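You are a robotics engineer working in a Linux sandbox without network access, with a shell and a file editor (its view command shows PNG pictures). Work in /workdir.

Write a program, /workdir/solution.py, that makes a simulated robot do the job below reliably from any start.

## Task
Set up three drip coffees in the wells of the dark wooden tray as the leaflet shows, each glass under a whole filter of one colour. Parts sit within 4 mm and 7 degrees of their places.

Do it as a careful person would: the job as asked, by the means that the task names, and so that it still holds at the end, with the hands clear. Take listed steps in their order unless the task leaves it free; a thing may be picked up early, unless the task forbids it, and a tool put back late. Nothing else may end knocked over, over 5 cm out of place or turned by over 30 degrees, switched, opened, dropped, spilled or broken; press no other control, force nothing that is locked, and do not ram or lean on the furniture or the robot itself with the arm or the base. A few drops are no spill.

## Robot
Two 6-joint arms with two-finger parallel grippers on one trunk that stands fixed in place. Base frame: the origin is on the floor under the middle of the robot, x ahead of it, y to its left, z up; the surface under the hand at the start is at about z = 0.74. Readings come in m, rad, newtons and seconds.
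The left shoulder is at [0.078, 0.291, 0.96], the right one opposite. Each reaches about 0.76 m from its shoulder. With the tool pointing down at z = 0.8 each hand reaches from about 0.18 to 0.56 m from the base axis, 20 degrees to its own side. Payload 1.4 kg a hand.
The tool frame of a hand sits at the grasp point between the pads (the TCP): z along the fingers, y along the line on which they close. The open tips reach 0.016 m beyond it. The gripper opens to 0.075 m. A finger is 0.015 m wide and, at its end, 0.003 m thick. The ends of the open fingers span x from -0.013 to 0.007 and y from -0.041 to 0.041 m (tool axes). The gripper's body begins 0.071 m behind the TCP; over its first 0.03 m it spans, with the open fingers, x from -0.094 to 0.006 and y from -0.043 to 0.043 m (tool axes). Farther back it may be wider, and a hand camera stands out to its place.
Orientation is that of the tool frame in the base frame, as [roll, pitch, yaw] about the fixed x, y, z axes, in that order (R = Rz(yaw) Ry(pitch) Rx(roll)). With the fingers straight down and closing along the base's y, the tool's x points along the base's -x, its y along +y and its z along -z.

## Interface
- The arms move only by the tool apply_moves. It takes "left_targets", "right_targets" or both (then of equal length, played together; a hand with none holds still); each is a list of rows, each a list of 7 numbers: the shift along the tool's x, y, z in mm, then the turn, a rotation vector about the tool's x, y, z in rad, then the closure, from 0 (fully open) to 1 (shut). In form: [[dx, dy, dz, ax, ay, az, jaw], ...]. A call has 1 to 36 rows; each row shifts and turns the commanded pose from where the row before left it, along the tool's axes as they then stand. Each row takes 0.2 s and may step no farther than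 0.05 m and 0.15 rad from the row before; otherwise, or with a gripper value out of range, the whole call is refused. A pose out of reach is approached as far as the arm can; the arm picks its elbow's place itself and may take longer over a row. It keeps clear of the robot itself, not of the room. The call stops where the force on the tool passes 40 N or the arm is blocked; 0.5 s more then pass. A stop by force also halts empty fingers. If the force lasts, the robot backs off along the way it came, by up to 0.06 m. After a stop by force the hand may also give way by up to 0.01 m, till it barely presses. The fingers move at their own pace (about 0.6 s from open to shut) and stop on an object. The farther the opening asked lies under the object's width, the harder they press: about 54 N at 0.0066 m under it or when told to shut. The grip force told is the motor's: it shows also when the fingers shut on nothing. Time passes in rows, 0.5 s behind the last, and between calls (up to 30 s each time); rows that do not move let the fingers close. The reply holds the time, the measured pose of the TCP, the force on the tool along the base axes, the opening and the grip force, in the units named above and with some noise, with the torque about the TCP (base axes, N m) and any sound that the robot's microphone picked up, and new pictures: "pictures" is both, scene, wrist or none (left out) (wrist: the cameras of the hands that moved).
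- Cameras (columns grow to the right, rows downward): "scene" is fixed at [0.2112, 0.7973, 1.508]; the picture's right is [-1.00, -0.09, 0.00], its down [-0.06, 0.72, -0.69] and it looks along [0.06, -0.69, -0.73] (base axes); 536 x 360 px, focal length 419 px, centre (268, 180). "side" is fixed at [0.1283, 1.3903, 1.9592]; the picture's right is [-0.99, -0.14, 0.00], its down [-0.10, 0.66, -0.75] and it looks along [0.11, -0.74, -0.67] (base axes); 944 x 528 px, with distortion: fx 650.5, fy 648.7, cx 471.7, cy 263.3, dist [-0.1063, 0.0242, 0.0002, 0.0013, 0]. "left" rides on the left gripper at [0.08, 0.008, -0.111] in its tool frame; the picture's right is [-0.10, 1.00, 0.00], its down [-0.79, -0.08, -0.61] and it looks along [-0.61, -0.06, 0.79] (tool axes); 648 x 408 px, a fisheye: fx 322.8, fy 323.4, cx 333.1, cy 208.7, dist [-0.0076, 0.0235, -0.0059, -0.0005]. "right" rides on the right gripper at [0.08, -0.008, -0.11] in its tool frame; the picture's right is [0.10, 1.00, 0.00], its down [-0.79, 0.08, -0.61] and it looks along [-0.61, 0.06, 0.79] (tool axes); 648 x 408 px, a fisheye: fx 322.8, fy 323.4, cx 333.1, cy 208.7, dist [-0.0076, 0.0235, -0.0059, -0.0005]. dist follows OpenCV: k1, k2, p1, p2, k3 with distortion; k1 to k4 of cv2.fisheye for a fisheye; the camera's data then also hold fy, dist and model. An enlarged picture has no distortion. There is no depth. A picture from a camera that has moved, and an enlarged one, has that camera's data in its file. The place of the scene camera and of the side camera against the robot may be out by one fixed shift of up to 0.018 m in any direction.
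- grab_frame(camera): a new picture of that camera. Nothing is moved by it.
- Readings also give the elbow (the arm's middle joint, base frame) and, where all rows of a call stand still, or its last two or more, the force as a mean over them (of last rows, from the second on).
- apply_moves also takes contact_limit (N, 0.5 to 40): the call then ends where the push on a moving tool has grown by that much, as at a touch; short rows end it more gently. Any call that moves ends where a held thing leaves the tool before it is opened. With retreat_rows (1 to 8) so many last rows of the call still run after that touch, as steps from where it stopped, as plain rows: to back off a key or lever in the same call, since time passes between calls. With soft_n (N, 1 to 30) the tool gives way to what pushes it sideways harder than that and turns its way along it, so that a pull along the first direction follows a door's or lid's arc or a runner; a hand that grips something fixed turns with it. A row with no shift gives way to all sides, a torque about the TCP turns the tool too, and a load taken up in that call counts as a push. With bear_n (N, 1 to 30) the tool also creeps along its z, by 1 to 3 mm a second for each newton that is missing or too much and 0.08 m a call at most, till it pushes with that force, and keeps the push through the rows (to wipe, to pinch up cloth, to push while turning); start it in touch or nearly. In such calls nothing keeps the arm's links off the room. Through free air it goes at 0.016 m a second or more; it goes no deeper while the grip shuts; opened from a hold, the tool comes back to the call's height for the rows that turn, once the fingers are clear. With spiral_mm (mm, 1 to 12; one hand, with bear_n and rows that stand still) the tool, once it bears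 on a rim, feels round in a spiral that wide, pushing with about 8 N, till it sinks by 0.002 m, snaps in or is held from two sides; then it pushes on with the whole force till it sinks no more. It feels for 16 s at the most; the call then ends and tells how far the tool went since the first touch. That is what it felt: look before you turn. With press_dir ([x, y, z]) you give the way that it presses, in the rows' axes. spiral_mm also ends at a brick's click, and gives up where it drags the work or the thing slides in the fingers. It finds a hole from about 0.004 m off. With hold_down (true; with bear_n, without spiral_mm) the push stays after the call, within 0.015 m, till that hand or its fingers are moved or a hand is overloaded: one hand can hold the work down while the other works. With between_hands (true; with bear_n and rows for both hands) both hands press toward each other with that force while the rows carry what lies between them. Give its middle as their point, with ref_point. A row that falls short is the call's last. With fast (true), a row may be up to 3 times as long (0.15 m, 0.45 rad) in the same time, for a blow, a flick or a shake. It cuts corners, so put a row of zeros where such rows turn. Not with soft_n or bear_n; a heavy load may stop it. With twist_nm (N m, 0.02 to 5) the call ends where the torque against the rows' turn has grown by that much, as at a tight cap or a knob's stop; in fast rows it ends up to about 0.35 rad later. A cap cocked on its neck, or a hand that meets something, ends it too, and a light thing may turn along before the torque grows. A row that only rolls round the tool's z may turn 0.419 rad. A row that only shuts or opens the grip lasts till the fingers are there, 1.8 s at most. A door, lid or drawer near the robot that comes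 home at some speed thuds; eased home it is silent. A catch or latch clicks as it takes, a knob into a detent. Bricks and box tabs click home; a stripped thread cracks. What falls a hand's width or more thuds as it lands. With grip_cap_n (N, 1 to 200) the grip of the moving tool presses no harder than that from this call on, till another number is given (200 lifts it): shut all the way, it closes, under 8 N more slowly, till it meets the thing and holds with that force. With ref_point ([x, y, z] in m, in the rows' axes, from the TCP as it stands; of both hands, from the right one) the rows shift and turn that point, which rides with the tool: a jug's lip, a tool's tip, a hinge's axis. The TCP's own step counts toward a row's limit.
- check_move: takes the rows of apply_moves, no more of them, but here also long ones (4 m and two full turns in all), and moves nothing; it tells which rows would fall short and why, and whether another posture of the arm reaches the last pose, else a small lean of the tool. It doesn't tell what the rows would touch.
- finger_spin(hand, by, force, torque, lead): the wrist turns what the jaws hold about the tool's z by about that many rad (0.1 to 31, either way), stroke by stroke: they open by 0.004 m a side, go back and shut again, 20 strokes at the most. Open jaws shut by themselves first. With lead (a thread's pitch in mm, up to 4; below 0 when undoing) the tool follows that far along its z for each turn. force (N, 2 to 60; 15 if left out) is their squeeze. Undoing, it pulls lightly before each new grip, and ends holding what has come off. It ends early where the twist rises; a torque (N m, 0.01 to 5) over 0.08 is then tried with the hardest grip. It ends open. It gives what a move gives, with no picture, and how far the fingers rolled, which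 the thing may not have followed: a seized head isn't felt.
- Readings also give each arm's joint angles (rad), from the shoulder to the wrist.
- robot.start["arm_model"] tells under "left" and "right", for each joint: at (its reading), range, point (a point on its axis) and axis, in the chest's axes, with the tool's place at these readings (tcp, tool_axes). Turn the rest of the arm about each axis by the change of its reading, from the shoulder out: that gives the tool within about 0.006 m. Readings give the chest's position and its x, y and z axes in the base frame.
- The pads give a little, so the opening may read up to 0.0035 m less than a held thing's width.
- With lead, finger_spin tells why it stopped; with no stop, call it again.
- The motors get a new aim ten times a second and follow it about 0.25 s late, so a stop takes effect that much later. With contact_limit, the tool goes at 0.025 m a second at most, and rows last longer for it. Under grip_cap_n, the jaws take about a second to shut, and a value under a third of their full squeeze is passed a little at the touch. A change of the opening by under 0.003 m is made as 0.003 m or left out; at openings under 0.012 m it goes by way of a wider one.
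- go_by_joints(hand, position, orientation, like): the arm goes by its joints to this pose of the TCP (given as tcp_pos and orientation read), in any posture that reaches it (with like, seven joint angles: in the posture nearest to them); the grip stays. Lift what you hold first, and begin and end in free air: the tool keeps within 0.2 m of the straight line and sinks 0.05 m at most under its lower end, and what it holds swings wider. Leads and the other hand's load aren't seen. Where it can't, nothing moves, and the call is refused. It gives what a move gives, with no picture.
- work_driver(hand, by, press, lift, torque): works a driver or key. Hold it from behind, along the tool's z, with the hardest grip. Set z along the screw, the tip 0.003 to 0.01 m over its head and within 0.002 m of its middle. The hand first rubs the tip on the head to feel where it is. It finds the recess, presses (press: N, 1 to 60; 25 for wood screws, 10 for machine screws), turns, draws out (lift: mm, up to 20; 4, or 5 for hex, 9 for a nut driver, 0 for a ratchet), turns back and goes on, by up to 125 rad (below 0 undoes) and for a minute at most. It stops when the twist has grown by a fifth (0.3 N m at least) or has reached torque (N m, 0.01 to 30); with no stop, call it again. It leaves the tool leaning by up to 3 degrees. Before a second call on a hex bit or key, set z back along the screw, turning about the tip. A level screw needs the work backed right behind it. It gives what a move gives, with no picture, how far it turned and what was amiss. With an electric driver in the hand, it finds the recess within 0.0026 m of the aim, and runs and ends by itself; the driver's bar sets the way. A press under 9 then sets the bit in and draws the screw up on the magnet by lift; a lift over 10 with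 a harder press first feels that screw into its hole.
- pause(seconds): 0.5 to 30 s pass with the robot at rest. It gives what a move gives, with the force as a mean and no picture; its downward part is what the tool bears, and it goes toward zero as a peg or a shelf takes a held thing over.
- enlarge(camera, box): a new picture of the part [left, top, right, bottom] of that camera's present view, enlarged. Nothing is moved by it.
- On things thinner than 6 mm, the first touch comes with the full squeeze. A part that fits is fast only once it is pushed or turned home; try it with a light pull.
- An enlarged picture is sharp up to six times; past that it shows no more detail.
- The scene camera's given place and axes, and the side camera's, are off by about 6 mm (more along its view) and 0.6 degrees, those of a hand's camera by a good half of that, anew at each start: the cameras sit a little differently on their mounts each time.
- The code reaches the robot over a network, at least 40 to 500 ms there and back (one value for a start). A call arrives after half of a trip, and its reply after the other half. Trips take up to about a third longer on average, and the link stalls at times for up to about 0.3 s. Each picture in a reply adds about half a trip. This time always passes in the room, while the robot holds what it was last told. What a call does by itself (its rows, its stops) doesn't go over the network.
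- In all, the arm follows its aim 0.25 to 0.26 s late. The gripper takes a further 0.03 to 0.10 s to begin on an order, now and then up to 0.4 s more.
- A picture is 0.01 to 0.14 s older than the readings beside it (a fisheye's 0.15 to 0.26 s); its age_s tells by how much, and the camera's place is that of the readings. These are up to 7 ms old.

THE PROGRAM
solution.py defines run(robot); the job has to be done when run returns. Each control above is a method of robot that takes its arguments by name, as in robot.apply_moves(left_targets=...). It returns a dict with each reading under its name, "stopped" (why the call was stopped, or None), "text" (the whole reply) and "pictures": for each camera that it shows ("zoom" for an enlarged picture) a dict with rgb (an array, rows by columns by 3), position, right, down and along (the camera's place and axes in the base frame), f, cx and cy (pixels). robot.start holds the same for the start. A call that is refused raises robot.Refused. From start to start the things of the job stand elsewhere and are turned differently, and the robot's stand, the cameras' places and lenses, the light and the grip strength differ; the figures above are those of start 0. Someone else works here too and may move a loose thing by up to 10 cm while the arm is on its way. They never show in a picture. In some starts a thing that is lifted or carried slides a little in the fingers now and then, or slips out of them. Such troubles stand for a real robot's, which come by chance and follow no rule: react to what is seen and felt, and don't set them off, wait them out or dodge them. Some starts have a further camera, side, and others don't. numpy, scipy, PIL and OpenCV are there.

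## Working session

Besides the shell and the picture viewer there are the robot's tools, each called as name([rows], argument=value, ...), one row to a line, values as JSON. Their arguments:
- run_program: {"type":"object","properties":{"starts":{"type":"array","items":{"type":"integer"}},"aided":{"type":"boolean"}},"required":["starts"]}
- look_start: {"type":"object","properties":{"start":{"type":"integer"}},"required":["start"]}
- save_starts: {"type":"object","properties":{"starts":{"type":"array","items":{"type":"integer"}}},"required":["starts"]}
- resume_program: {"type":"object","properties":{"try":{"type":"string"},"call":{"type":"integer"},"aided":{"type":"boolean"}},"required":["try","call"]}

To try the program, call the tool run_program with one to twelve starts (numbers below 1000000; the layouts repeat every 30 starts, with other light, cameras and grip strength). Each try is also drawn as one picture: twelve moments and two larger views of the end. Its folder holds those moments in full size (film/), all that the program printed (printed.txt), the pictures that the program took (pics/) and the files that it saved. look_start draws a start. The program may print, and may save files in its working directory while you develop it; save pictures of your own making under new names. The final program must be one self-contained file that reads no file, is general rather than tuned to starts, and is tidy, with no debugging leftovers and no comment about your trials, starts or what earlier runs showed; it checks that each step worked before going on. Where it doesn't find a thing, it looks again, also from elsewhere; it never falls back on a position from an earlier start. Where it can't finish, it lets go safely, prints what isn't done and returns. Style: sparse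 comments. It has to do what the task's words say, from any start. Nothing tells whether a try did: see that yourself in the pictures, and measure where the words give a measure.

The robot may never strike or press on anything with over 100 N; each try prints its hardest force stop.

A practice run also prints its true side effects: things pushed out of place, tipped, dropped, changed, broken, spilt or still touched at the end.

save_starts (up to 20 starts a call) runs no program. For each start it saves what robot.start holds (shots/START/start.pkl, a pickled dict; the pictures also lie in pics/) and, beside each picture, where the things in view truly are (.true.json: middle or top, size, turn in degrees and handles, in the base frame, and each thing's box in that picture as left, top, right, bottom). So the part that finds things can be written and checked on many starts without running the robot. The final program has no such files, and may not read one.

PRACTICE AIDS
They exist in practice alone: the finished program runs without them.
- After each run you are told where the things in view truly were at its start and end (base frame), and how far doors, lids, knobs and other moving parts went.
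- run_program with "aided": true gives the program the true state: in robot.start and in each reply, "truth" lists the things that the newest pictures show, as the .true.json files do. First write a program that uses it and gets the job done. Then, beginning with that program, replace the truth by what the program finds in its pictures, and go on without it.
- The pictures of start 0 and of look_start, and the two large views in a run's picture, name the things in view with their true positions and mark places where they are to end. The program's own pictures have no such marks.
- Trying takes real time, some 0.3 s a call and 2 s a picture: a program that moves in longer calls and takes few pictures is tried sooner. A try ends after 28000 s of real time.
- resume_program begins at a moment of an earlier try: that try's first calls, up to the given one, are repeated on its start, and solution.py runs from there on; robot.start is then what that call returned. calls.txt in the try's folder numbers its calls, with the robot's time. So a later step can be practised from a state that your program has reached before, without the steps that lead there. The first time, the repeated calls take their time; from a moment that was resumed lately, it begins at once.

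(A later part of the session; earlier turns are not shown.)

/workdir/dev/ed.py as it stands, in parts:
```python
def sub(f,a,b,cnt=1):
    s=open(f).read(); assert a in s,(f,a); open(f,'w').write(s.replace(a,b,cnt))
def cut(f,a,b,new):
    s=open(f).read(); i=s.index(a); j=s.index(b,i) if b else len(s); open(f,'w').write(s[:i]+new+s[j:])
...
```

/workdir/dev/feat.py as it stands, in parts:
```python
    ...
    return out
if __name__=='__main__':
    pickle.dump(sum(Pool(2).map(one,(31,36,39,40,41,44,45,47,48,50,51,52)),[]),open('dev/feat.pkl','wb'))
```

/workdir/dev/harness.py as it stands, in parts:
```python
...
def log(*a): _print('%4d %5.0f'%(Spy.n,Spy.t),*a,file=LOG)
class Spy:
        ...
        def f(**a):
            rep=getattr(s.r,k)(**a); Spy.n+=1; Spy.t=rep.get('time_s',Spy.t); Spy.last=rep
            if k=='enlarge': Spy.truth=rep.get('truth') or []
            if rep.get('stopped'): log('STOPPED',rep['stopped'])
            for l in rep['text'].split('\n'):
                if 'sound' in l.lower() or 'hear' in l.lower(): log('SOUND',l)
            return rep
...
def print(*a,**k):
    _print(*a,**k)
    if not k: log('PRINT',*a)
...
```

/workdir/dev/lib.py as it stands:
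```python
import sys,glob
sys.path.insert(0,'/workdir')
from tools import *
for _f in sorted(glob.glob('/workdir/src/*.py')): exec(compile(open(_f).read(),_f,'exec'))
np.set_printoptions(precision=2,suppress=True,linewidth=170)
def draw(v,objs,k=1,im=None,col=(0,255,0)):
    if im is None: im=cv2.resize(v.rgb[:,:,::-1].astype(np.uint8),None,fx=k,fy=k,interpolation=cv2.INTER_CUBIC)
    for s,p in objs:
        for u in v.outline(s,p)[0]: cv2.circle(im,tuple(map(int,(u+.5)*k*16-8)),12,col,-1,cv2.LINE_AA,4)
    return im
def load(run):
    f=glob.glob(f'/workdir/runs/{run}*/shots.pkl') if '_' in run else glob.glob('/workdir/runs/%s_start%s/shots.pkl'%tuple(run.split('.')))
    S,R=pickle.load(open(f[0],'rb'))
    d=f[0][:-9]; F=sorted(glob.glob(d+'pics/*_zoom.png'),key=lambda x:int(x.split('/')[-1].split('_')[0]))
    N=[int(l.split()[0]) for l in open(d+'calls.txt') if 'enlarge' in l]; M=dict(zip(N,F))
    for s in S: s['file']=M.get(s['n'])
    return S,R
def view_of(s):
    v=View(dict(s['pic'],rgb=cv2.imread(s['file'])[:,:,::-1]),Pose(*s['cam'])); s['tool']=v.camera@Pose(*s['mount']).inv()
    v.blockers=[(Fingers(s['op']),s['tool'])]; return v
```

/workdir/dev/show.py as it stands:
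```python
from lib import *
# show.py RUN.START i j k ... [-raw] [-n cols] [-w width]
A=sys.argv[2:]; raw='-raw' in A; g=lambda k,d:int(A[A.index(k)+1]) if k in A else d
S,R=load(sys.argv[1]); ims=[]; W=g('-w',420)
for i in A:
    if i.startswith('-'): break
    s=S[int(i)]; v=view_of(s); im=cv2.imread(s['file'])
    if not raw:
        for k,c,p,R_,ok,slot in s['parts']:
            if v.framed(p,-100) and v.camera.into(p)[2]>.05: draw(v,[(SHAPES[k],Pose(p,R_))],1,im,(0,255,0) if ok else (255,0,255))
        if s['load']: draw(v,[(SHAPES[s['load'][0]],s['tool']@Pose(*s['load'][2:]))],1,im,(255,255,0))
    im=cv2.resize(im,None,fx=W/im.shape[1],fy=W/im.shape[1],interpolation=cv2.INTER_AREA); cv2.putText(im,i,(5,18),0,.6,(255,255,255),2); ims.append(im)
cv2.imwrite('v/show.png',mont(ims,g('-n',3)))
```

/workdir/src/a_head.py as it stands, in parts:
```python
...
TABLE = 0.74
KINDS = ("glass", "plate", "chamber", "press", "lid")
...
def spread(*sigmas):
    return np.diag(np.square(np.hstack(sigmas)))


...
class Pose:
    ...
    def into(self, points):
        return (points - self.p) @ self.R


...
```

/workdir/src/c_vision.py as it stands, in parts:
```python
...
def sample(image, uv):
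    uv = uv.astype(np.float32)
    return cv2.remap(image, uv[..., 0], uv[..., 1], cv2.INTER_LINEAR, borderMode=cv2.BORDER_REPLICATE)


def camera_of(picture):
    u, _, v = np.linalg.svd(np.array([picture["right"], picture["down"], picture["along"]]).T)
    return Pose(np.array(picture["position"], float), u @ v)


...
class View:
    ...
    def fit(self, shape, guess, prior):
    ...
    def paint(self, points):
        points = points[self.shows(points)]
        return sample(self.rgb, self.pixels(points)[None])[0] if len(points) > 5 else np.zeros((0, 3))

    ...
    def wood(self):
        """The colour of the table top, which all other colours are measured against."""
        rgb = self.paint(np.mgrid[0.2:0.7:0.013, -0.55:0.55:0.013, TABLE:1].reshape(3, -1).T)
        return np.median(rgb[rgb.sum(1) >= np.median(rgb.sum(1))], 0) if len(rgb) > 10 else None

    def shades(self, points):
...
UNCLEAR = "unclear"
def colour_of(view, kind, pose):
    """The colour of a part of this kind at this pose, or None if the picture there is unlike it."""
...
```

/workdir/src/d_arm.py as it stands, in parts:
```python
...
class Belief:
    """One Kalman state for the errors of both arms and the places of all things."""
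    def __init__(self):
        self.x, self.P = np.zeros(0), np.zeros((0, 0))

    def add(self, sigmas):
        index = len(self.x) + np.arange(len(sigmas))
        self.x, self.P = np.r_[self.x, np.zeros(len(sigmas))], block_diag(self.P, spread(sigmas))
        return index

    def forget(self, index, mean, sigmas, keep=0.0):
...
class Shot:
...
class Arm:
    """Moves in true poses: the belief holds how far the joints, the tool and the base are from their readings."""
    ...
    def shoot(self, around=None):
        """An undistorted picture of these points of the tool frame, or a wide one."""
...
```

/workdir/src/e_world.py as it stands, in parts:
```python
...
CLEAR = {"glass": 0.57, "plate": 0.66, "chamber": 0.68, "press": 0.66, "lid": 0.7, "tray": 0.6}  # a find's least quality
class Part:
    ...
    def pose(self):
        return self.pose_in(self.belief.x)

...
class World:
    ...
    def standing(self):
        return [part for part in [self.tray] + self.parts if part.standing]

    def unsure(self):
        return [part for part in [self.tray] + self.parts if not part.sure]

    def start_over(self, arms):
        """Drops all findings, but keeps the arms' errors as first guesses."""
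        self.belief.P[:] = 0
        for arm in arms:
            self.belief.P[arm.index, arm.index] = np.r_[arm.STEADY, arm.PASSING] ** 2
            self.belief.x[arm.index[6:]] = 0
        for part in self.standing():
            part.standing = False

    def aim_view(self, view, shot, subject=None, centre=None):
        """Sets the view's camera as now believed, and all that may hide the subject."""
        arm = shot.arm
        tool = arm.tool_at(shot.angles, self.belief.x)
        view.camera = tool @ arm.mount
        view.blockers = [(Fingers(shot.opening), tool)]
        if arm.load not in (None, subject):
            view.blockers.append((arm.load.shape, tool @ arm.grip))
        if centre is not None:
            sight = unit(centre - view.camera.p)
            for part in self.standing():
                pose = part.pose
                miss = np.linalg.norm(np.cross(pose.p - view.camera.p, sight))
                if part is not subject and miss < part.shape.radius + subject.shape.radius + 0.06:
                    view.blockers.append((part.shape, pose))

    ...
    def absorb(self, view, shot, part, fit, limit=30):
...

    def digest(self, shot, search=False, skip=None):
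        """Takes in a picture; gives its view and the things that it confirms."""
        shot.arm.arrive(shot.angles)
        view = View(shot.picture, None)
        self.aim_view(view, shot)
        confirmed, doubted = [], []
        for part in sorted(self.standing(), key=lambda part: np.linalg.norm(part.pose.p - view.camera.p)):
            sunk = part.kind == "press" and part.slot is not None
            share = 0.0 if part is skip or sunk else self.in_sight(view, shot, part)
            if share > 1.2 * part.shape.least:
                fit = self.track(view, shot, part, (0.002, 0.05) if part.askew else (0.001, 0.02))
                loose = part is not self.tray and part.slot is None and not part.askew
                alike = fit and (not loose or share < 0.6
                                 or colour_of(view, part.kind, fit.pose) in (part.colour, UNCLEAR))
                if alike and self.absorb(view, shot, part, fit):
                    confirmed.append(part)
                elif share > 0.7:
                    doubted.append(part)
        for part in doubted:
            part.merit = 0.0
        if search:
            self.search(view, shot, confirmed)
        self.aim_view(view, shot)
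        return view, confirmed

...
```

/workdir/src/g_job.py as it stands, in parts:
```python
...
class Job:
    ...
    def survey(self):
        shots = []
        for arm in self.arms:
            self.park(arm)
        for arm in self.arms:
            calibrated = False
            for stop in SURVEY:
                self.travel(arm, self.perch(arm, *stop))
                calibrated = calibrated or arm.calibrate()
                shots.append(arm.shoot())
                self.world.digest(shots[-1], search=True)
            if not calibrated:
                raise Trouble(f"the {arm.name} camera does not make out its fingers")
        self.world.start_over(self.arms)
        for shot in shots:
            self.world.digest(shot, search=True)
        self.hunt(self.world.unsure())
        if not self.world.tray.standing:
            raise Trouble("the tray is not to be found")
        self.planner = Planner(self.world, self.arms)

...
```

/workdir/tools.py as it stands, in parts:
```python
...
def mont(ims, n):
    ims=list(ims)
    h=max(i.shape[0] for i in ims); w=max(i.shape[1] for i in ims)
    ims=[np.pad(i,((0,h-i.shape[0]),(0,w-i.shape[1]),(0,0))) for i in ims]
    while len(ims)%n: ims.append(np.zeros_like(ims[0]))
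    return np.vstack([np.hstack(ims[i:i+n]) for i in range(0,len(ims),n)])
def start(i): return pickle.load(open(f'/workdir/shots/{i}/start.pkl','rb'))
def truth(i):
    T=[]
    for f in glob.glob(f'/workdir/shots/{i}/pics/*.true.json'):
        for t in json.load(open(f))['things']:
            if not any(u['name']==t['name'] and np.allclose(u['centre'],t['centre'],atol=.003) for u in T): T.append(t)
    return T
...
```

```bash
cd /workdir && cat > dev/t_survey.py <<'E'
from lib import *
import time, multiprocessing as mp
cv2.setNumThreads(1)
class Rob: pass
def setup(run):
    S,_=load(run); r=Rob(); r.start=start(0)
    b=Belief(); arms={n:Arm(r,n,b) for n in('left','right')}; W=World(b); shots=[]; T=[]
    for s in S[:14]:
        a=arms[s['hand']]; a.mount=Pose(*s['mount'])
        shots.append(Shot(a,dict(s['pic'],rgb=cv2.imread(s['file'])[:,:,::-1]),s['angles'],s['op']))
        for t in s['truth']:
            if t['name'].split()[-1] in KINDS+('tray',) and not any(u['name']==t['name'] and np.allclose(u['centre'],t['centre'],atol=.02) for u in T): T.append(t)
    return W,list(arms.values()),shots,T
def report(W,T):
    E=[]; bad=[]
    for t in T:
        k=t['name'].split(); c=[p for p in W.standing() if p.kind==k[-1] and (k[0]=='coffee' or k[-1]=='tray' or p.colour==k[0])]
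        e=min([p.pose.p[:2]-t['centre'][:2] for p in c],key=np.linalg.norm) if c else np.array([np.nan]*2)
        if not np.linalg.norm(e)<.03: bad.append(t['name']+(' WRONG' if c and k[0]!='coffee' else ''))
        else: E.append(e*1e3)
    E=np.array(E+[[np.nan]*2]); return 'n%d mean %s sd %s bad %s unsure %s'%(len(T),np.nanmean(E,0).round(1),np.nanstd(E,0).round(1),bad,[str(p) for p in W.unsure()])
def one(run):
    W,arms,shots,T=setup(run); t=time.process_time()
    W.take_stock(shots,arms)
    return '%s %.0fs %s'%(run,time.process_time()-t,report(W,T))
if __name__=='__main__':
    runs=sys.argv[1:] or [f.split('/')[-2].replace('_start','.') for f in sorted(glob.glob('/workdir/runs/*/shots.pkl')) if f.split('/')[-2]>'012']
    with mp.Pool(2) as P:
        for r in P.imap(one,runs): print(r,flush=True)
E
python3 - <<'E'
import sys; sys.path.insert(0,'dev')
from ed import *
cut(E,'    def start_over(self, arms):','    def aim_view(','''    def start_over(self):
        self.belief.reset()
        for part in self.standing():
            part.standing = False

    def take_stock(self, shots, arms=None):
        """Finds the things in the survey's pictures; the richest go first, as they pin down the arms' errors best."""
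        def richness(shot):
            self.start_over()
            return len(self.digest(shot, search=True)[1])

        shots = sorted(shots, key=richness, reverse=True)
        for first in (0, 2, 4, 1):
            self.start_over()
            for shot in shots[first:] + shots[:first]:
                self.digest(shot, search=True)
            if len(self.unsure()) < 5:
                return

''')
sub(D,'''        self.x, self.P = np.zeros(0), np.zeros((0, 0))

    def add(self, sigmas):
        index = len(self.x) + np.arange(len(sigmas))
        self.x, self.P = np.r_[self.x, np.zeros(len(sigmas))], block_diag(self.P, spread(sigmas))
        return index
''','''        self.sigmas = []
        self.x, self.P = np.zeros(0), np.zeros((0, 0))

    def reset(self):
        self.x, self.P = np.zeros(len(self.sigmas)), spread(self.sigmas)

    def add(self, sigmas):
        self.sigmas.extend(sigmas)
        self.reset()
        return np.arange(len(self.sigmas) - len(sigmas), len(self.sigmas))
''')
E
cat dev/ed.py; time python3 dev/t_survey.py
```

```text
def sub(f,a,b,cnt=1):
    s=open(f).read(); assert a in s,(f,a); open(f,'w').write(s.replace(a,b,cnt))
def cut(f,a,b,new):
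    s=open(f).read(); i=s.index(a); j=s.index(b,i) if b else len(s); open(f,'w').write(s[:i]+new+s[j:])
A,B,C,D,E,F,G=['/workdir/src/'+n+'.py' for n in 'a_head b_shapes c_vision d_arm e_world f_plan g_job'.split()]
012.8 89s n16 mean [ 1.2 -7. ] sd [7.2 2.7] bad [] unsure []
013.31 85s n16 mean [-0.5  8.3] sd [6.2 2.4] bad [] unsure ['blue chamber']
013.36 95s n16 mean [ 1.5 10.2] sd [6.3 2.5] bad [] unsure []
013.39 81s n16 mean [-17.5  -7. ] sd [4.9 2.2] bad ['gold filter plate'] unsure ['gold plate']
013.40 90s n16 mean [-6.2  7.8] sd [6.8 3. ] bad [] unsure ['gold plate']
013.41 86s n16 mean [ 0.8 -4.7] sd [3.  1.4] bad [] unsure []
013.44 92s n16 mean [6.  0.4] sd [0.4 0.5] bad ['gold filter plate'] unsure ['gold plate']
013.45 97s n16 mean [ 0.7 -0.8] sd [1.4 0.7] bad [] unsure []
013.47 90s n16 mean [ 3.9 12.5] sd [7.1 2.8] bad [] unsure []
013.48 88s n16 mean [-2.9  6.5] sd [5.7 2.3] bad [] unsure []
013.50 80s n16 mean [-8.1 -2.6] sd [2.4 1.3] bad [] unsure ['blue chamber']
013.51 89s n16 mean [-1.8  4.5] sd [0.8 0.8] bad [] unsure []
Still running in the background as job /tmp/bash_jobs.1000/f22d8178cdab (pid 4951).
```

```bash
cd /workdir && grep -n "PICK\|picked" runs/019_start75/log.txt | head -12; grep -n -A14 -m1 "PICK clear glass.*tilt 0.7" runs/019_start75/log.txt | cut -c1-170;  grep -n -A14 -m1 "PICK gold chamber" runs/019_start76/log.txt | cut -c1-170
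```

```text
242:  98   192 PICK clear glass left tilt 0.3 cost 0.0 slot 0 spot None
253: 122   224  picked True open 61.2
274: 154   262 PICK clear glass left tilt 0.4 cost 0.2 slot 1 spot None
292: 176   287  picked True open 61.0
312: 199   316 PICK clear glass left tilt 0.7 cost 2.4 slot 2 spot None
324: 210   330  picked False open 73.6
342: 216   339 PICK clear glass left tilt 0.7 cost 2.4 slot 2 spot None
351: 224   351  picked False open 73.6
369: 230   360 PICK clear glass left tilt 0.7 cost 2.4 slot 2 spot None
378: 238   372  picked False open 73.6
396: 244   380 PICK clear glass left tilt 0.7 cost 2.4 slot 2 spot None
405: 252   392  picked False open 73.6
312: 199   316 PICK clear glass left tilt 0.7 cost 2.4 slot 2 spot None
313- 203   322      fit cgl q0.75 s1.00 d[-0.7  1.0 -1.2] lean0.1
314- 203   322      fit bch q0.94 s1.00 d[-0.1  1.0 -0.6] lean0.2
315- 203   322      fit gch q0.79 s0.32 d[ 1.0 -1.1 -0.0] lean0.3
316- 203   322      fit rch q0.56 s1.00 d[ 1.9 -4.3 -1.0] lean1.6
317- 203   322   look 59 l f359 cgl bch gch rch
318- 206   326      fit cgl q0.59 s0.97 d[ 0.2  0.1 -0.0] lean0.2
319- 206   326      fit bch q0.87 s0.29 d[ 0.4  0.4 -0.2] lean0.0
320- 206   326   look 60 l f884 cgl bch
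321- 209   328      fit cgl q0.52 s1.00 d[-0.1 -0.2 -0.0] lean0.3
322- 209   328      fit bch q0.89 s0.29 d[-0.1 -0.1 -0.1] lean0.1
323- 209   328   look 61 l f848 bch
324- 210   330  picked False open 73.6
325- 210   330 HUNT clear glass
326- 213   335      fit cgl q0.83 s1.00 d[-0.4  0.2  1.6] lean0.3
447: 470   528 PICK gold chamber left tilt 1.0 cost 6.3 slot None spot [0.4 0.3 0.7]
448- 476   552      fit gch q0.74 s1.00 d[ 2.0 -0.7  3.3] lean1.2
449- 476   552      fit rli q0.77 s1.00 d[ 0.9 -1.8  4.6] lean2.7
450- 476   552   look 93 l f359 rli
451- 479   556      fit gch q0.71 s1.00 d[1.7 1.2 0.8] lean0.6
452- 479   556      fit rli q0.68 s0.30 d[-1.8 -1.8 -0.5] lean2.6
453- 479   556   look 94 l f815 rli
454- 480   557  picked False open 74.6
455- 480   557 HUNT gold chamber
456- 485   575      fit bpl q0.87 s0.49 d[-1.6 -0.1 -0.7] lean1.8
457- 485   575      fit rli q0.94 s1.00 d[-0.3 -0.9  2.2] lean0.9
458- 485   575      fit gli q0.85 s1.00 d[-0.2  0.1 -0.2] lean0.6
459- 485   575      fit rpr q0.89 s1.00 d[-0.3 -1.3  1.4] lean0.8
460- 485   575      fit bli q0.95 s1.00 d[-0.4  0.3 -0.7] lean0.9
461- 485   575      fit wtr q0.85 s0.25 d[-0.8 -0.6 -0.1] lean0.7
```

```bash
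cd /workdir && python3 dev/show.py 019.75 59 60 61 -n 3 -w 480 && cp v/show.png v/a.png && python3 dev/show.py 019.76 93 94 -n 3 -w 480 && python3 -c "
from tools import *
cv2.imwrite('v/show.png',mont([cv2.imread('v/a.png'),cv2.imread('v/show.png')],1))"; cat /tmp/bash_jobs.1000/f22d8178cdab/stdout | tail -n +20
```

```text
(no output)
```

View /workdir/v/show.png

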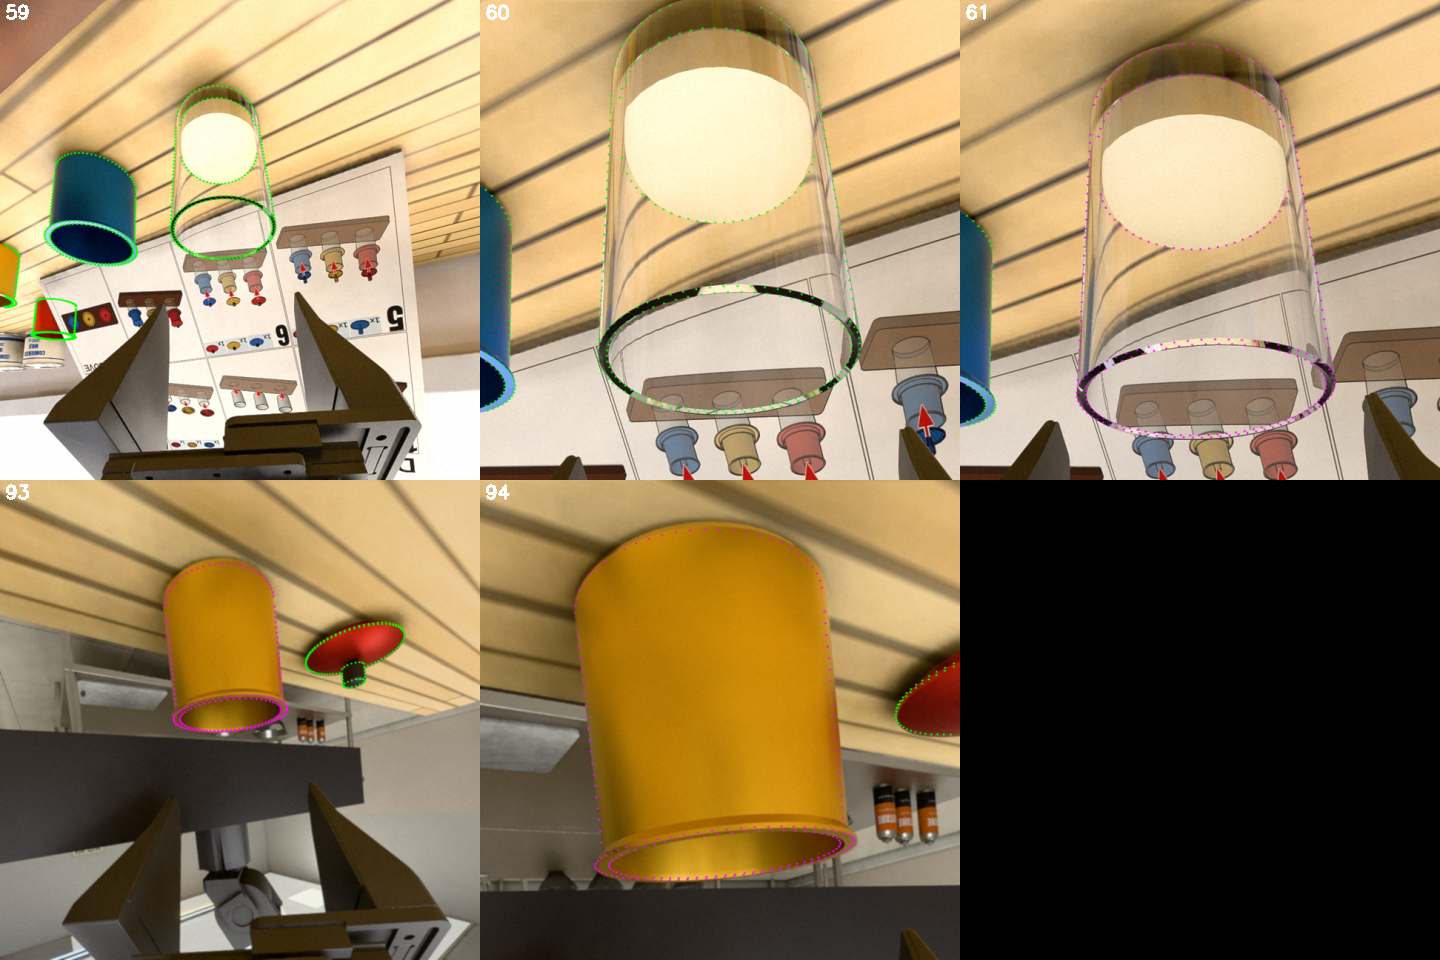

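```bash
cd /workdir && cat dev/t_why.py dev/t_plan.py; sleep 420; cat /tmp/bash_jobs.1000/f22d8178cdab/stdout | tail -n +18
```

```text
from lib import *
class Rob: pass
def sim(st):
    r=Rob(); r.start=start(st); b=Belief(); arms=[Arm(r,n,b) for n in('left','right')]; W=World(b)
    for t in truth(st):
        k=t['name'].split(); p=[p for p in W.unsure() if not p.standing and p.kind==k[-1] and (k[0]=='coffee' or p.colour==k[0])][0]
        p.put([*t['centre'][:2],t['foot_top_z'][0]],.001,np.radians(t['yaw'])%np.pi)
    P=Planner(W,arms)
    for kind in KINDS:
        for it in range(9):
            tasks=[(p,s) for p in W.parts if p.kind==kind and p.slot is None and p.standing for s in P.slots_for(p)]
            if not tasks: break
            m=P.choose(tasks)
            if m.part is None:
                p,s=tasks[0]; print(st,'FAIL',p,p.pose.p,'seat',P.seat(s,kind))
                for a in arms: print(a.name,'pick',P.costs(a,kind,p.pose,P.posts(p),True)[0],'fixed',P.costs(a,kind,p.pose,P.posts(loose=False),True)[0].min(),'place',P.costs(a,kind,upright(P.seat(s,kind)),P.posts(p),False)[0])
                print('spots',len(P.spots(p.shape.radius,P.posts(),(p.pose.p,),40)))
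                return
            if m.slot is None: m.part.put(m.spot,.001)
            else: m.part.put(P.seat(m.slot,kind),.001); m.part.slot=m.slot; P.stacks[m.slot].append(m.part)
for st in map(int,sys.argv[1:]): sim(st)
from lib import *
import time
class Rob: pass
def sim(st,verbose=False):
    r=Rob(); r.start=start(st); b=Belief(); arms=[Arm(r,n,b) for n in('left','right')]; W=World(b)
    for t in truth(st):
        k=t['name'].split(); p=[p for p in W.unsure() if not p.standing and p.kind==k[-1] and (k[0]=='coffee' or p.colour==k[0])][0]
        p.put([*t['centre'][:2],t['foot_top_z'][0]],.001,np.radians(t['yaw'])%np.pi)
    P=Planner(W,arms); out=[]; t=time.time()
    for kind in KINDS:
        for it in range(9):
            tasks=[(p,s) for p in W.parts if p.kind==kind and p.slot is None and p.standing for s in P.slots_for(p)]
            if not tasks: break
            m=P.choose(tasks)
            if m.part is None:
                out.append('FAIL('+','.join(str(p) for p,_ in tasks)+')')
                for p,s in tasks:
                    if p.slot is None and len(P.stacks[s])==KINDS.index(kind): p.put(P.seat(s,kind),.001); p.slot=s; P.stacks[s].append(p)
                break
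            tag='%s%s:%s%.1f/%.1f'%(m.part.colour[0],m.part.kind[:2],m.arm.name[0].upper(),m.tilt,m.cost)
            if m.slot is None: m.part.put(m.spot,.001); out.append('['+tag+']')
            else:
                m.part.put(P.seat(m.slot,kind),.001); m.part.slot=m.slot; P.stacks[m.slot].append(m.part)
                if verbose or m.cost>2.5: out.append(tag)
    print(st,'%.0fs'%(time.time()-t),*out,flush=True); return arms
for st in (map(int,sys.argv[1:]) if len(sys.argv)>1 else range(30)): arms=sim(st,len(sys.argv)==2)
013.52 87s n16 mean [-9.3  0.9] sd [1.5 0.6] bad [] unsure []
018.36 91s n16 mean [ 1.6 10.7] sd [6.4 2.8] bad [] unsure []
018.48 91s n16 mean [-2.7  6.9] sd [6.  2.4] bad [] unsure []
019.60 87s n16 mean [-5.5  5.5] sd [4.5 2. ] bad [] unsure []
019.61 92s n16 mean [-0.3  9.6] sd [6.5 2.6] bad [] unsure []
019.62 92s n16 mean [ 8.1 16.2] sd [6.2 2.5] bad [] unsure []
019.64 101s n16 mean [ 6.6 -4.7] sd [2.3 1. ] bad [] unsure []
019.65 104s n16 mean [-11.6 -14. ] sd [6.4 2.4] bad [] unsure ['clear glass']
019.67 99s n16 mean [-2.6  0.3] sd [4.4 1.7] bad [] unsure []
019.69 92s n16 mean [-16.7  -5.6] sd [4.1 1.7] bad ['blue filter chamber'] unsure ['blue chamber']
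```

```bash
cd /workdir && python3 - <<'E'
import sys; sys.path.insert(0,'dev')
from ed import *
sub(E,'def take_stock(self, shots, arms=None):','def take_stock(self, shots):')
sub('/workdir/dev/t_survey.py','W.take_stock(shots,arms)','W.take_stock(shots)')
cut(E,'                loose = part is not self.tray and part.slot is None and not part.askew','                    confirmed.append(part)','''                if fit and self.looks_right(view, part, fit) and self.absorb(view, shot, part, fit):
''')
sub(E,'    def digest(self, shot, search=False, skip=None):','''    def looks_right(self, view, part, fit):
        """In a wide picture, a loose part has to match in colour too unless its outline leaves no doubt."""
        loose = part is not self.tray and part.slot is None and not part.askew
        if not loose or view.f > 600 or fit.share < 0.6 or part.sure and fit.quality > CLEAR[part.kind]:
            return True
        return colour_of(view, part.kind, fit.pose) in (part.colour, UNCLEAR)

    def digest(self, shot, search=False, skip=None):''')
sub(C,'''        rgb = self.paint(np.mgrid[0.2:0.7:0.013, -0.55:0.55:0.013, TABLE:1].reshape(3, -1).T)
        return''','''        rgb = self.paint(np.mgrid[0.2:0.7:0.013, -0.55:0.55:0.013, TABLE:1].reshape(3, -1).T)
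        rgb = rgb[:max(len(rgb) * 2 // 3, 20)]  # the far part may be behind the leaflet
        return''')
sub(G,'''                shots.append(arm.shoot())
                self.world.digest(shots[-1], search=True)
''','''                shots.append(arm.shoot())
''')
sub(G,'''        self.world.start_over(self.arms)
        for shot in shots:
            self.world.digest(shot, search=True)
''','''        self.world.take_stock(shots)
''')
E
python3 dev/t_why.py 13 19 3; cat /tmp/bash_jobs.1000/f22d8178cdab/stdout | tail -n +28
```

```text
13 FAIL gold chamber [ 0.21 -0.26  0.74] seat [ 0.38 -0.02  0.83]
left pick [inf inf inf inf inf inf inf inf inf inf] fixed inf place [1.01 0.18 0.   0.1  0.4  0.9  1.6   inf  inf  inf]
right pick [inf inf inf inf inf inf inf inf inf inf] fixed inf place [0.45 0.1  0.   0.1  0.4  0.9  1.6   inf  inf  inf]
spots 35
19 FAIL blue press [0.18 0.12 0.74] seat [ 0.37 -0.15  0.85]
left pick [inf inf inf inf inf inf inf inf inf inf] fixed inf place [ inf  inf  inf  inf 0.99 0.99 1.6   inf  inf  inf]
right pick [inf inf inf inf inf inf inf inf inf inf] fixed inf place [0.4 0.1 0.  0.1 0.4 0.9 1.6 inf inf inf]
spots 38
3 FAIL gold lid [ 0.79 -0.37  0.74] seat [ 0.52 -0.03  0.88]
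left pick [inf inf inf inf inf inf inf inf inf inf] fixed inf place [ inf  inf  inf  inf  inf 1.43 1.63  inf  inf  inf]
right pick [inf inf inf inf inf inf inf inf inf inf] fixed inf place [ inf  inf  inf 1.57 0.78 0.92 1.6   inf  inf  inf]
spots 40
019.70 89s n16 mean [-6.3  9. ] sd [8.3 3.2] bad [] unsure ['gold plate']
```

```bash
cd /workdir && ls shots/19/pics shots/13/pics shots/3/pics; python3 -c "
from tools import *
import glob
ims=[]
for s in (13,19,3,43):
    for f in sorted(glob.glob(f'shots/{s}/pics/*_s*.png')):
        im=cv2.imread(f); ims.append(cv2.resize(im,None,fx=760/im.shape[1],fy=760/im.shape[1],interpolation=cv2.INTER_CUBIC)); print(f)
cv2.imwrite('v/show.png',mont(ims,2))"
```

```text
shots/13/pics:
000_left.json
000_left.png
000_left.true.json
000_right.json
000_right.png
000_right.true.json
000_scene.json
000_scene.png
000_scene.true.json
000_side.json
000_side.png
000_side.true.json

shots/19/pics:
000_left.json
000_left.png
000_left.true.json
000_right.json
000_right.png
000_right.true.json
000_scene.json
000_scene.png
000_scene.true.json
000_side.json
000_side.png
000_side.true.json

shots/3/pics:
000_left.json
000_left.png
000_left.true.json
000_right.json
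000_right.png
000_right.true.json
000_scene.json
000_scene.png
000_scene.true.json
000_side.json
000_side.png
000_side.true.json
shots/13/pics/000_scene.png
shots/13/pics/000_side.png
shots/19/pics/000_scene.png
shots/19/pics/000_side.png
shots/3/pics/000_scene.png
shots/3/pics/000_side.png
```

View /workdir/v/show.png

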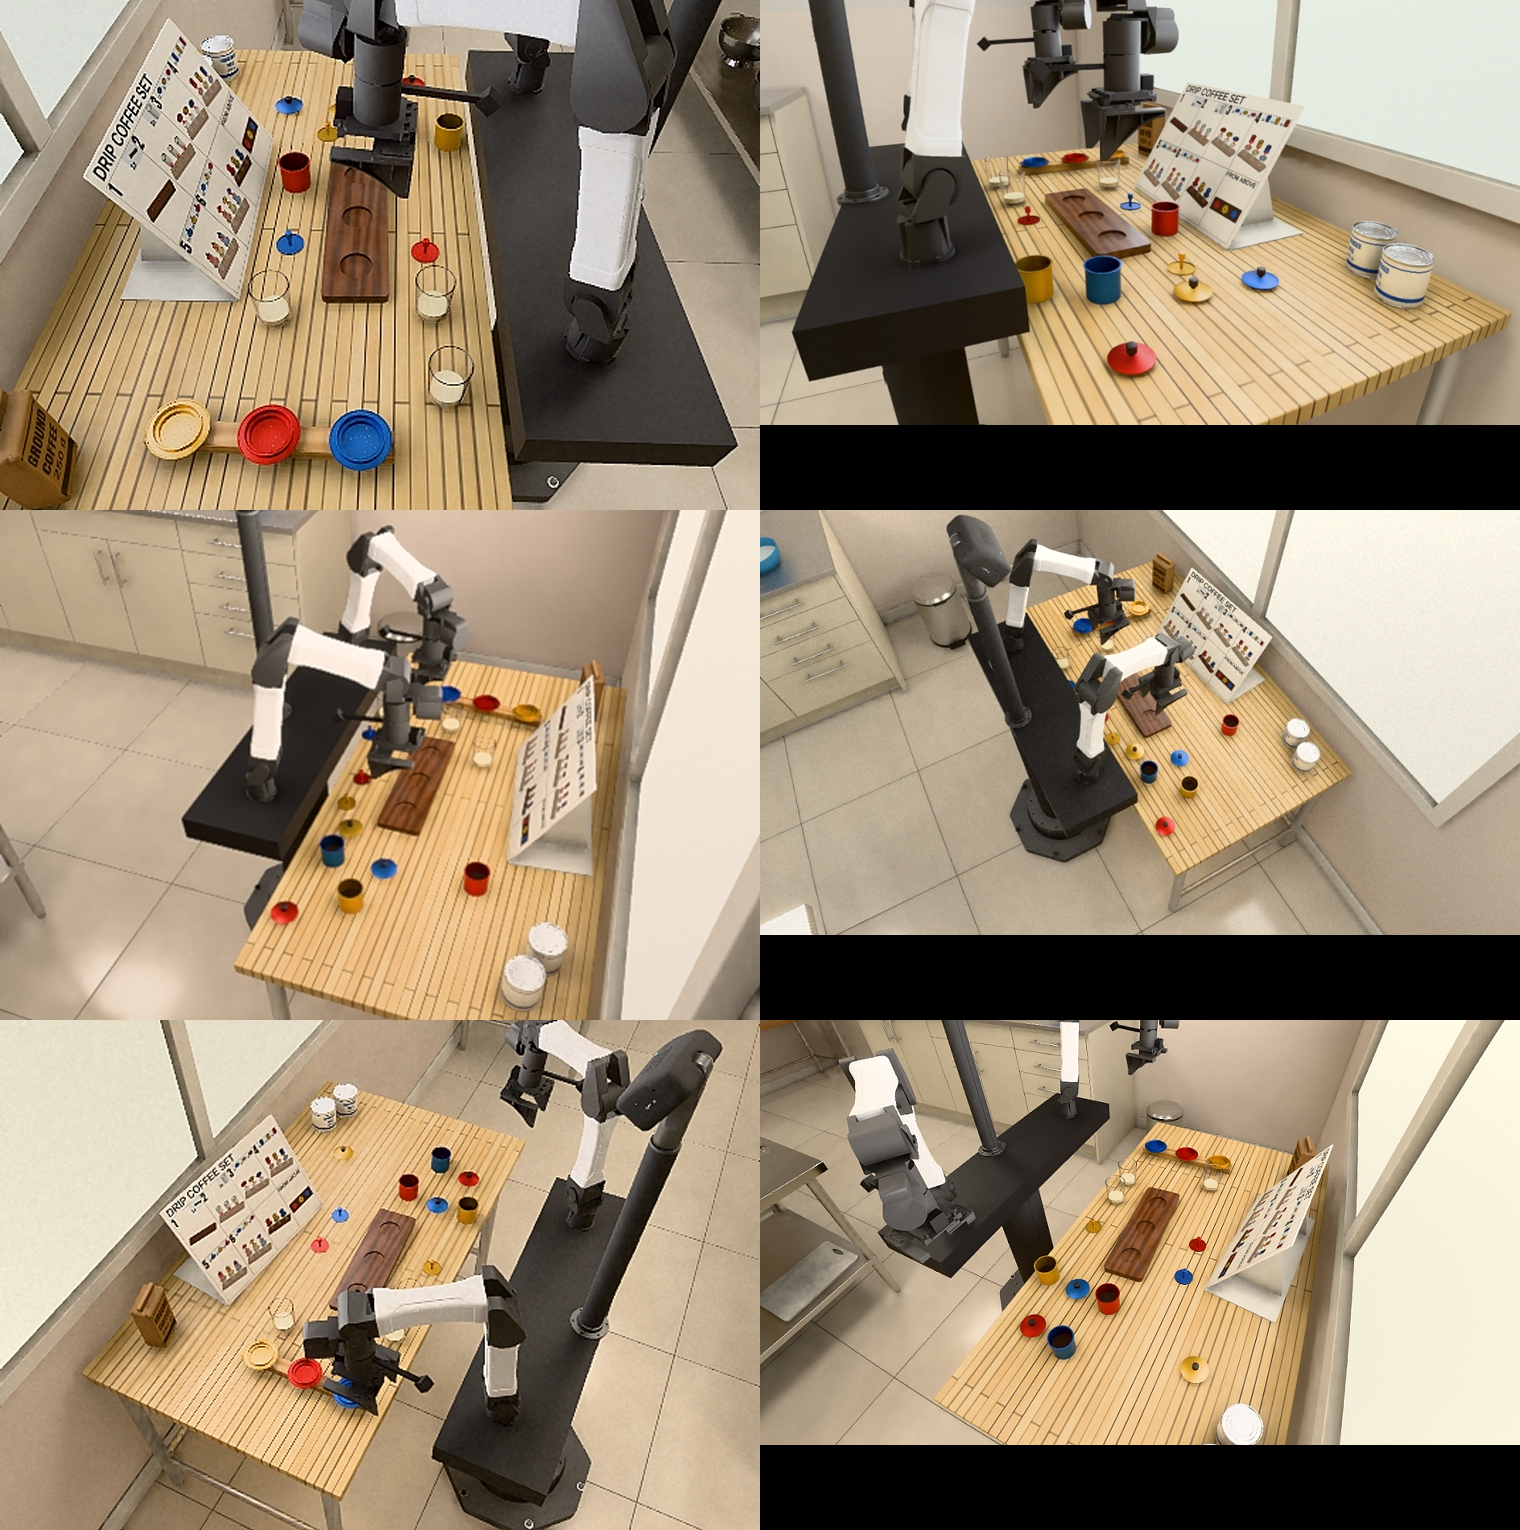

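```bash
cd /workdir && cat > dev/beam.py <<'E'
from lib import *
import json
box=np.array([[float(a) for a in sys.argv[1:3]],[-float(sys.argv[3]),float(sys.argv[3])],[float(a) for a in sys.argv[4:6]]])
ims=[]
for s,c in ((13,'side'),(13,'scene'),(3,'side'),(19,'scene')):
    p=start(s)['pictures'][c]; im=cv2.resize(p['rgb'][:,:,::-1],None,fx=2,fy=2,interpolation=cv2.INTER_CUBIC); im=(255*(im/255.)**.6).astype(np.uint8); cam=camera_of(p)
    K=np.array([[p['f'],0,p['cx']],[0,p.get('fy',p['f']),p['cy']],[0,0,1]]); d=np.array(p.get('dist',[0]*5),float)
    P=[]
    for ax in range(3):
        for i in (0,1):
            for j in (0,1):
                for t in np.linspace(0,1,40):
                    q=np.zeros(3); o=[a for a in range(3) if a!=ax]; q[ax]=box[ax,0]+t*(box[ax,1]-box[ax,0]); q[o[0]]=box[o[0],i]; q[o[1]]=box[o[1],j]; P.append(q)
    uv=cv2.projectPoints(cam.into(np.array(P)),np.zeros(3),np.zeros(3),K,d)[0][:,0]*2
    for u in uv: cv2.circle(im,tuple(map(int,u)),1,(0,255,0),-1)
    x0,y0=np.maximum(uv.min(0).astype(int)-30,0); x1,y1=uv.max(0).astype(int)+30; im=im[y0:y1,x0:x1]; k=600/max(im.shape[:2]); ims.append(cv2.resize(im,None,fx=k,fy=k,interpolation=cv2.INTER_AREA))
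cv2.imwrite('v/show.png',mont(ims,2))
E
python3 dev/beam.py -0.07 0.15 0.39 0.83 0.89
```

```text
(no output)
```

View /workdir/v/show.png

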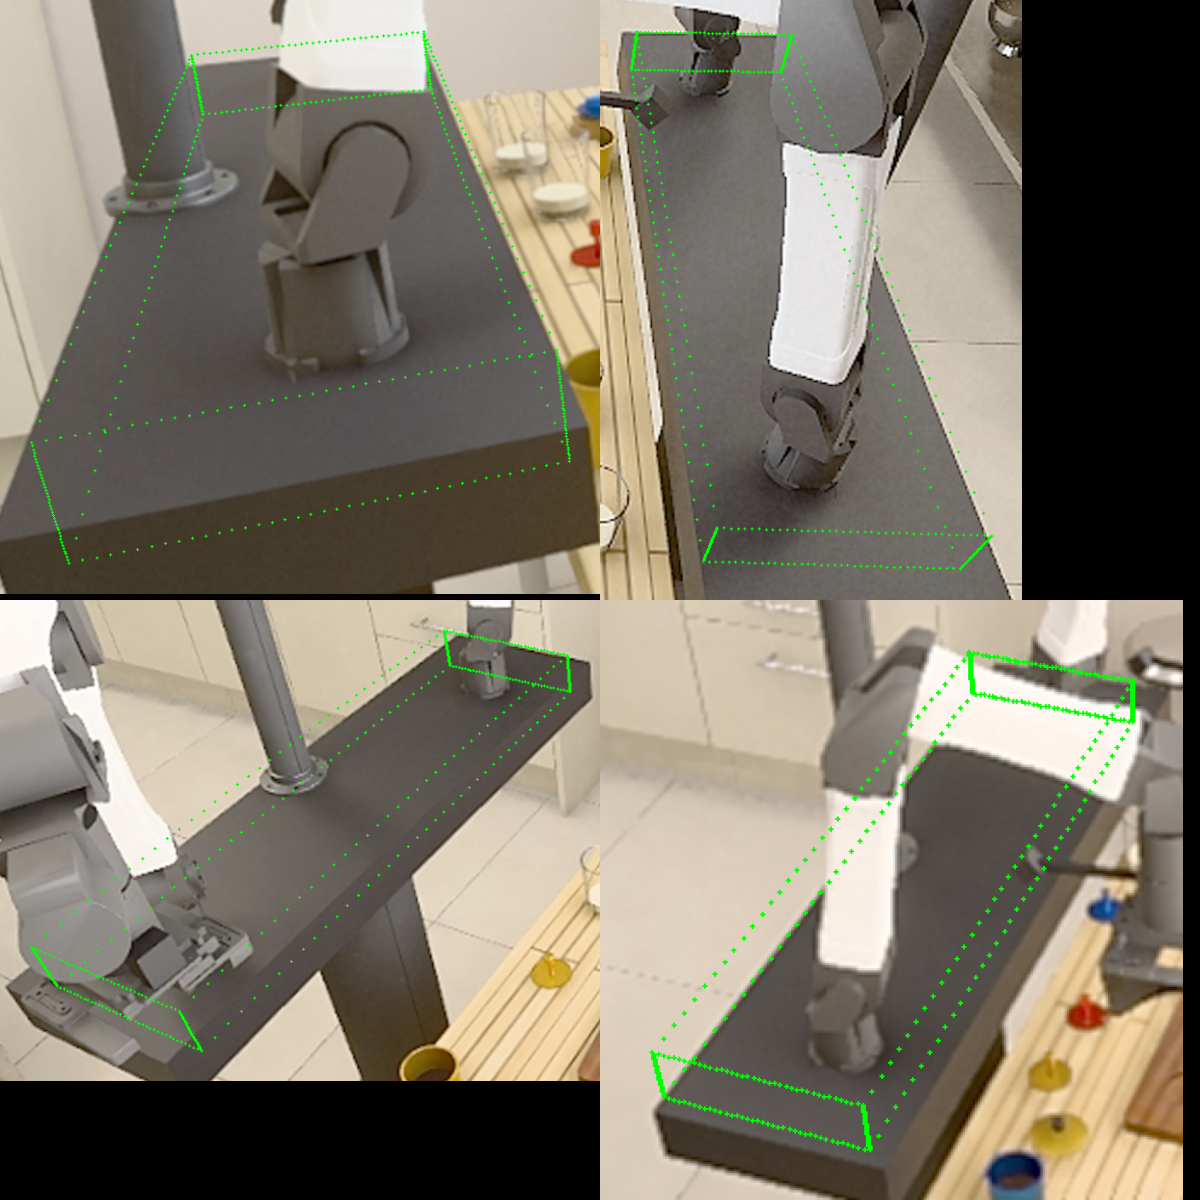

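```bash
cd /workdir && cat > dev/beam2.py <<'E'
from lib import *
from scipy.optimize import minimize
D=[]
for s in range(40):
    for c,p in start(s)['pictures'].items():
        if c in('side','scene'):
            g=cv2.GaussianBlur(np.log(p['rgb'].mean(2).astype(np.float32)+15),(0,0),1); m=np.hypot(cv2.Sobel(g,-1,1,0),cv2.Sobel(g,-1,0,1)); m=cv2.GaussianBlur(np.minimum(m,.6),(0,0),2.5)
            K=np.array([[p['f'],0,p['cx']],[0,p.get('fy',p['f']),p['cy']],[0,0,1]]); D.append((m,camera_of(p),K,np.array(p.get('dist',[0]*5),float)))
def score(v):
    x0,x1,yh,z0,z1=v; t=np.linspace(0,1,40)[:,None]; tot=0
    L=lambda a,b:np.array(a)+t*(np.array(b)-a)
    for m,cam,K,d in D:
        sy=np.sign(cam.p[1])*yh
        P=[L([x,-yh,z1],[x,yh,z1]) for x in(x0,x1)]+[L([x0,y,z1],[x1,y,z1])[::2] for y in(-yh,yh)]+[L([x0,sy,z0],[x1,sy,z0])[::2]]
        if cam.p[0]>x1: P.append(L([x1,-yh,z0],[x1,yh,z0]))
        q=cam.into(np.vstack(P)); uv=cv2.projectPoints(q,np.zeros(3),np.zeros(3),K,d)[0][:,0]
        ok=(np.abs(q[:,:2]/q[:,2:])<1).all(1)&(uv>0).all(1)&(uv<m.shape[::-1]).all(1)
        if ok.any(): tot+=sample(m,uv[None,ok]).sum()/len(ok)
    return -tot
for x0 in ([-.08,.165,.45,.83,.89],[-.09,.175,.46,.82,.88],[-.07,.16,.44,.84,.9]):
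    r=minimize(score,x0,method='Nelder-Mead',options=dict(initial_simplex=np.vstack([x0,x0+.01*np.eye(5)]),xatol=3e-4,fatol=1e-3)); print(r.x*1e3,r.fun)
E
python3 dev/beam2.py; python3 - <<'E'
import sys; sys.path.insert(0,'/workdir/dev')
from lib import *
L=[]
for s in range(30):
    for t in truth(s):
        if t['centre'][0]<.25: L.append((round(t['centre'][0],3),round(t['centre'][1],2),s,t['name']))
print(*sorted(L),sep='\n')
E
```

```text
[-79.77 163.52 437.23 804.85 862.93] -23.800025939941406
[-79.74 163.08 437.09 803.86 862.72] -23.802480697631836
[-80.25 203.2  437.02 859.78 860.81] -23.288087844848633
(0.181, 0.12, 19, 'blue filter press')
(0.201, 0.22, 19, 'coffee glass')
(0.203, -0.11, 0, 'red filter press')
(0.206, -0.26, 13, 'gold filter chamber')
(0.209, -0.53, 19, 'red filter lid')
(0.212, -0.11, 29, 'gold filter chamber')
(0.216, -0.22, 16, 'gold filter chamber')
(0.216, -0.16, 19, 'gold filter press')
(0.221, 0.07, 27, 'coffee glass')
(0.222, -0.48, 16, 'blue filter chamber')
(0.222, -0.06, 19, 'red filter press')
(0.224, 0.06, 29, 'red filter press')
(0.227, -0.32, 16, 'red filter lid')
(0.227, 0.21, 16, 'gold filter press')
(0.229, 0.43, 0, 'blue filter plate')
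(0.234, -0.25, 11, 'red filter press')
(0.235, 0.04, 0, 'gold filter press')
(0.237, 0.3, 16, 'coffee glass')
(0.238, 0.32, 13, 'coffee glass')
(0.241, -0.0, 16, 'red filter press')
(0.241, 0.26, 29, 'coffee glass')
(0.243, 0.46, 16, 'blue filter plate')
(0.247, 0.2, 8, 'blue filter press')
(0.248, -0.28, 27, 'gold filter press')
```

```bash
cd /workdir && python3 dev/beam.py -0.08 0.163 0.437 0.804 0.863
```

```text
(no output)
```

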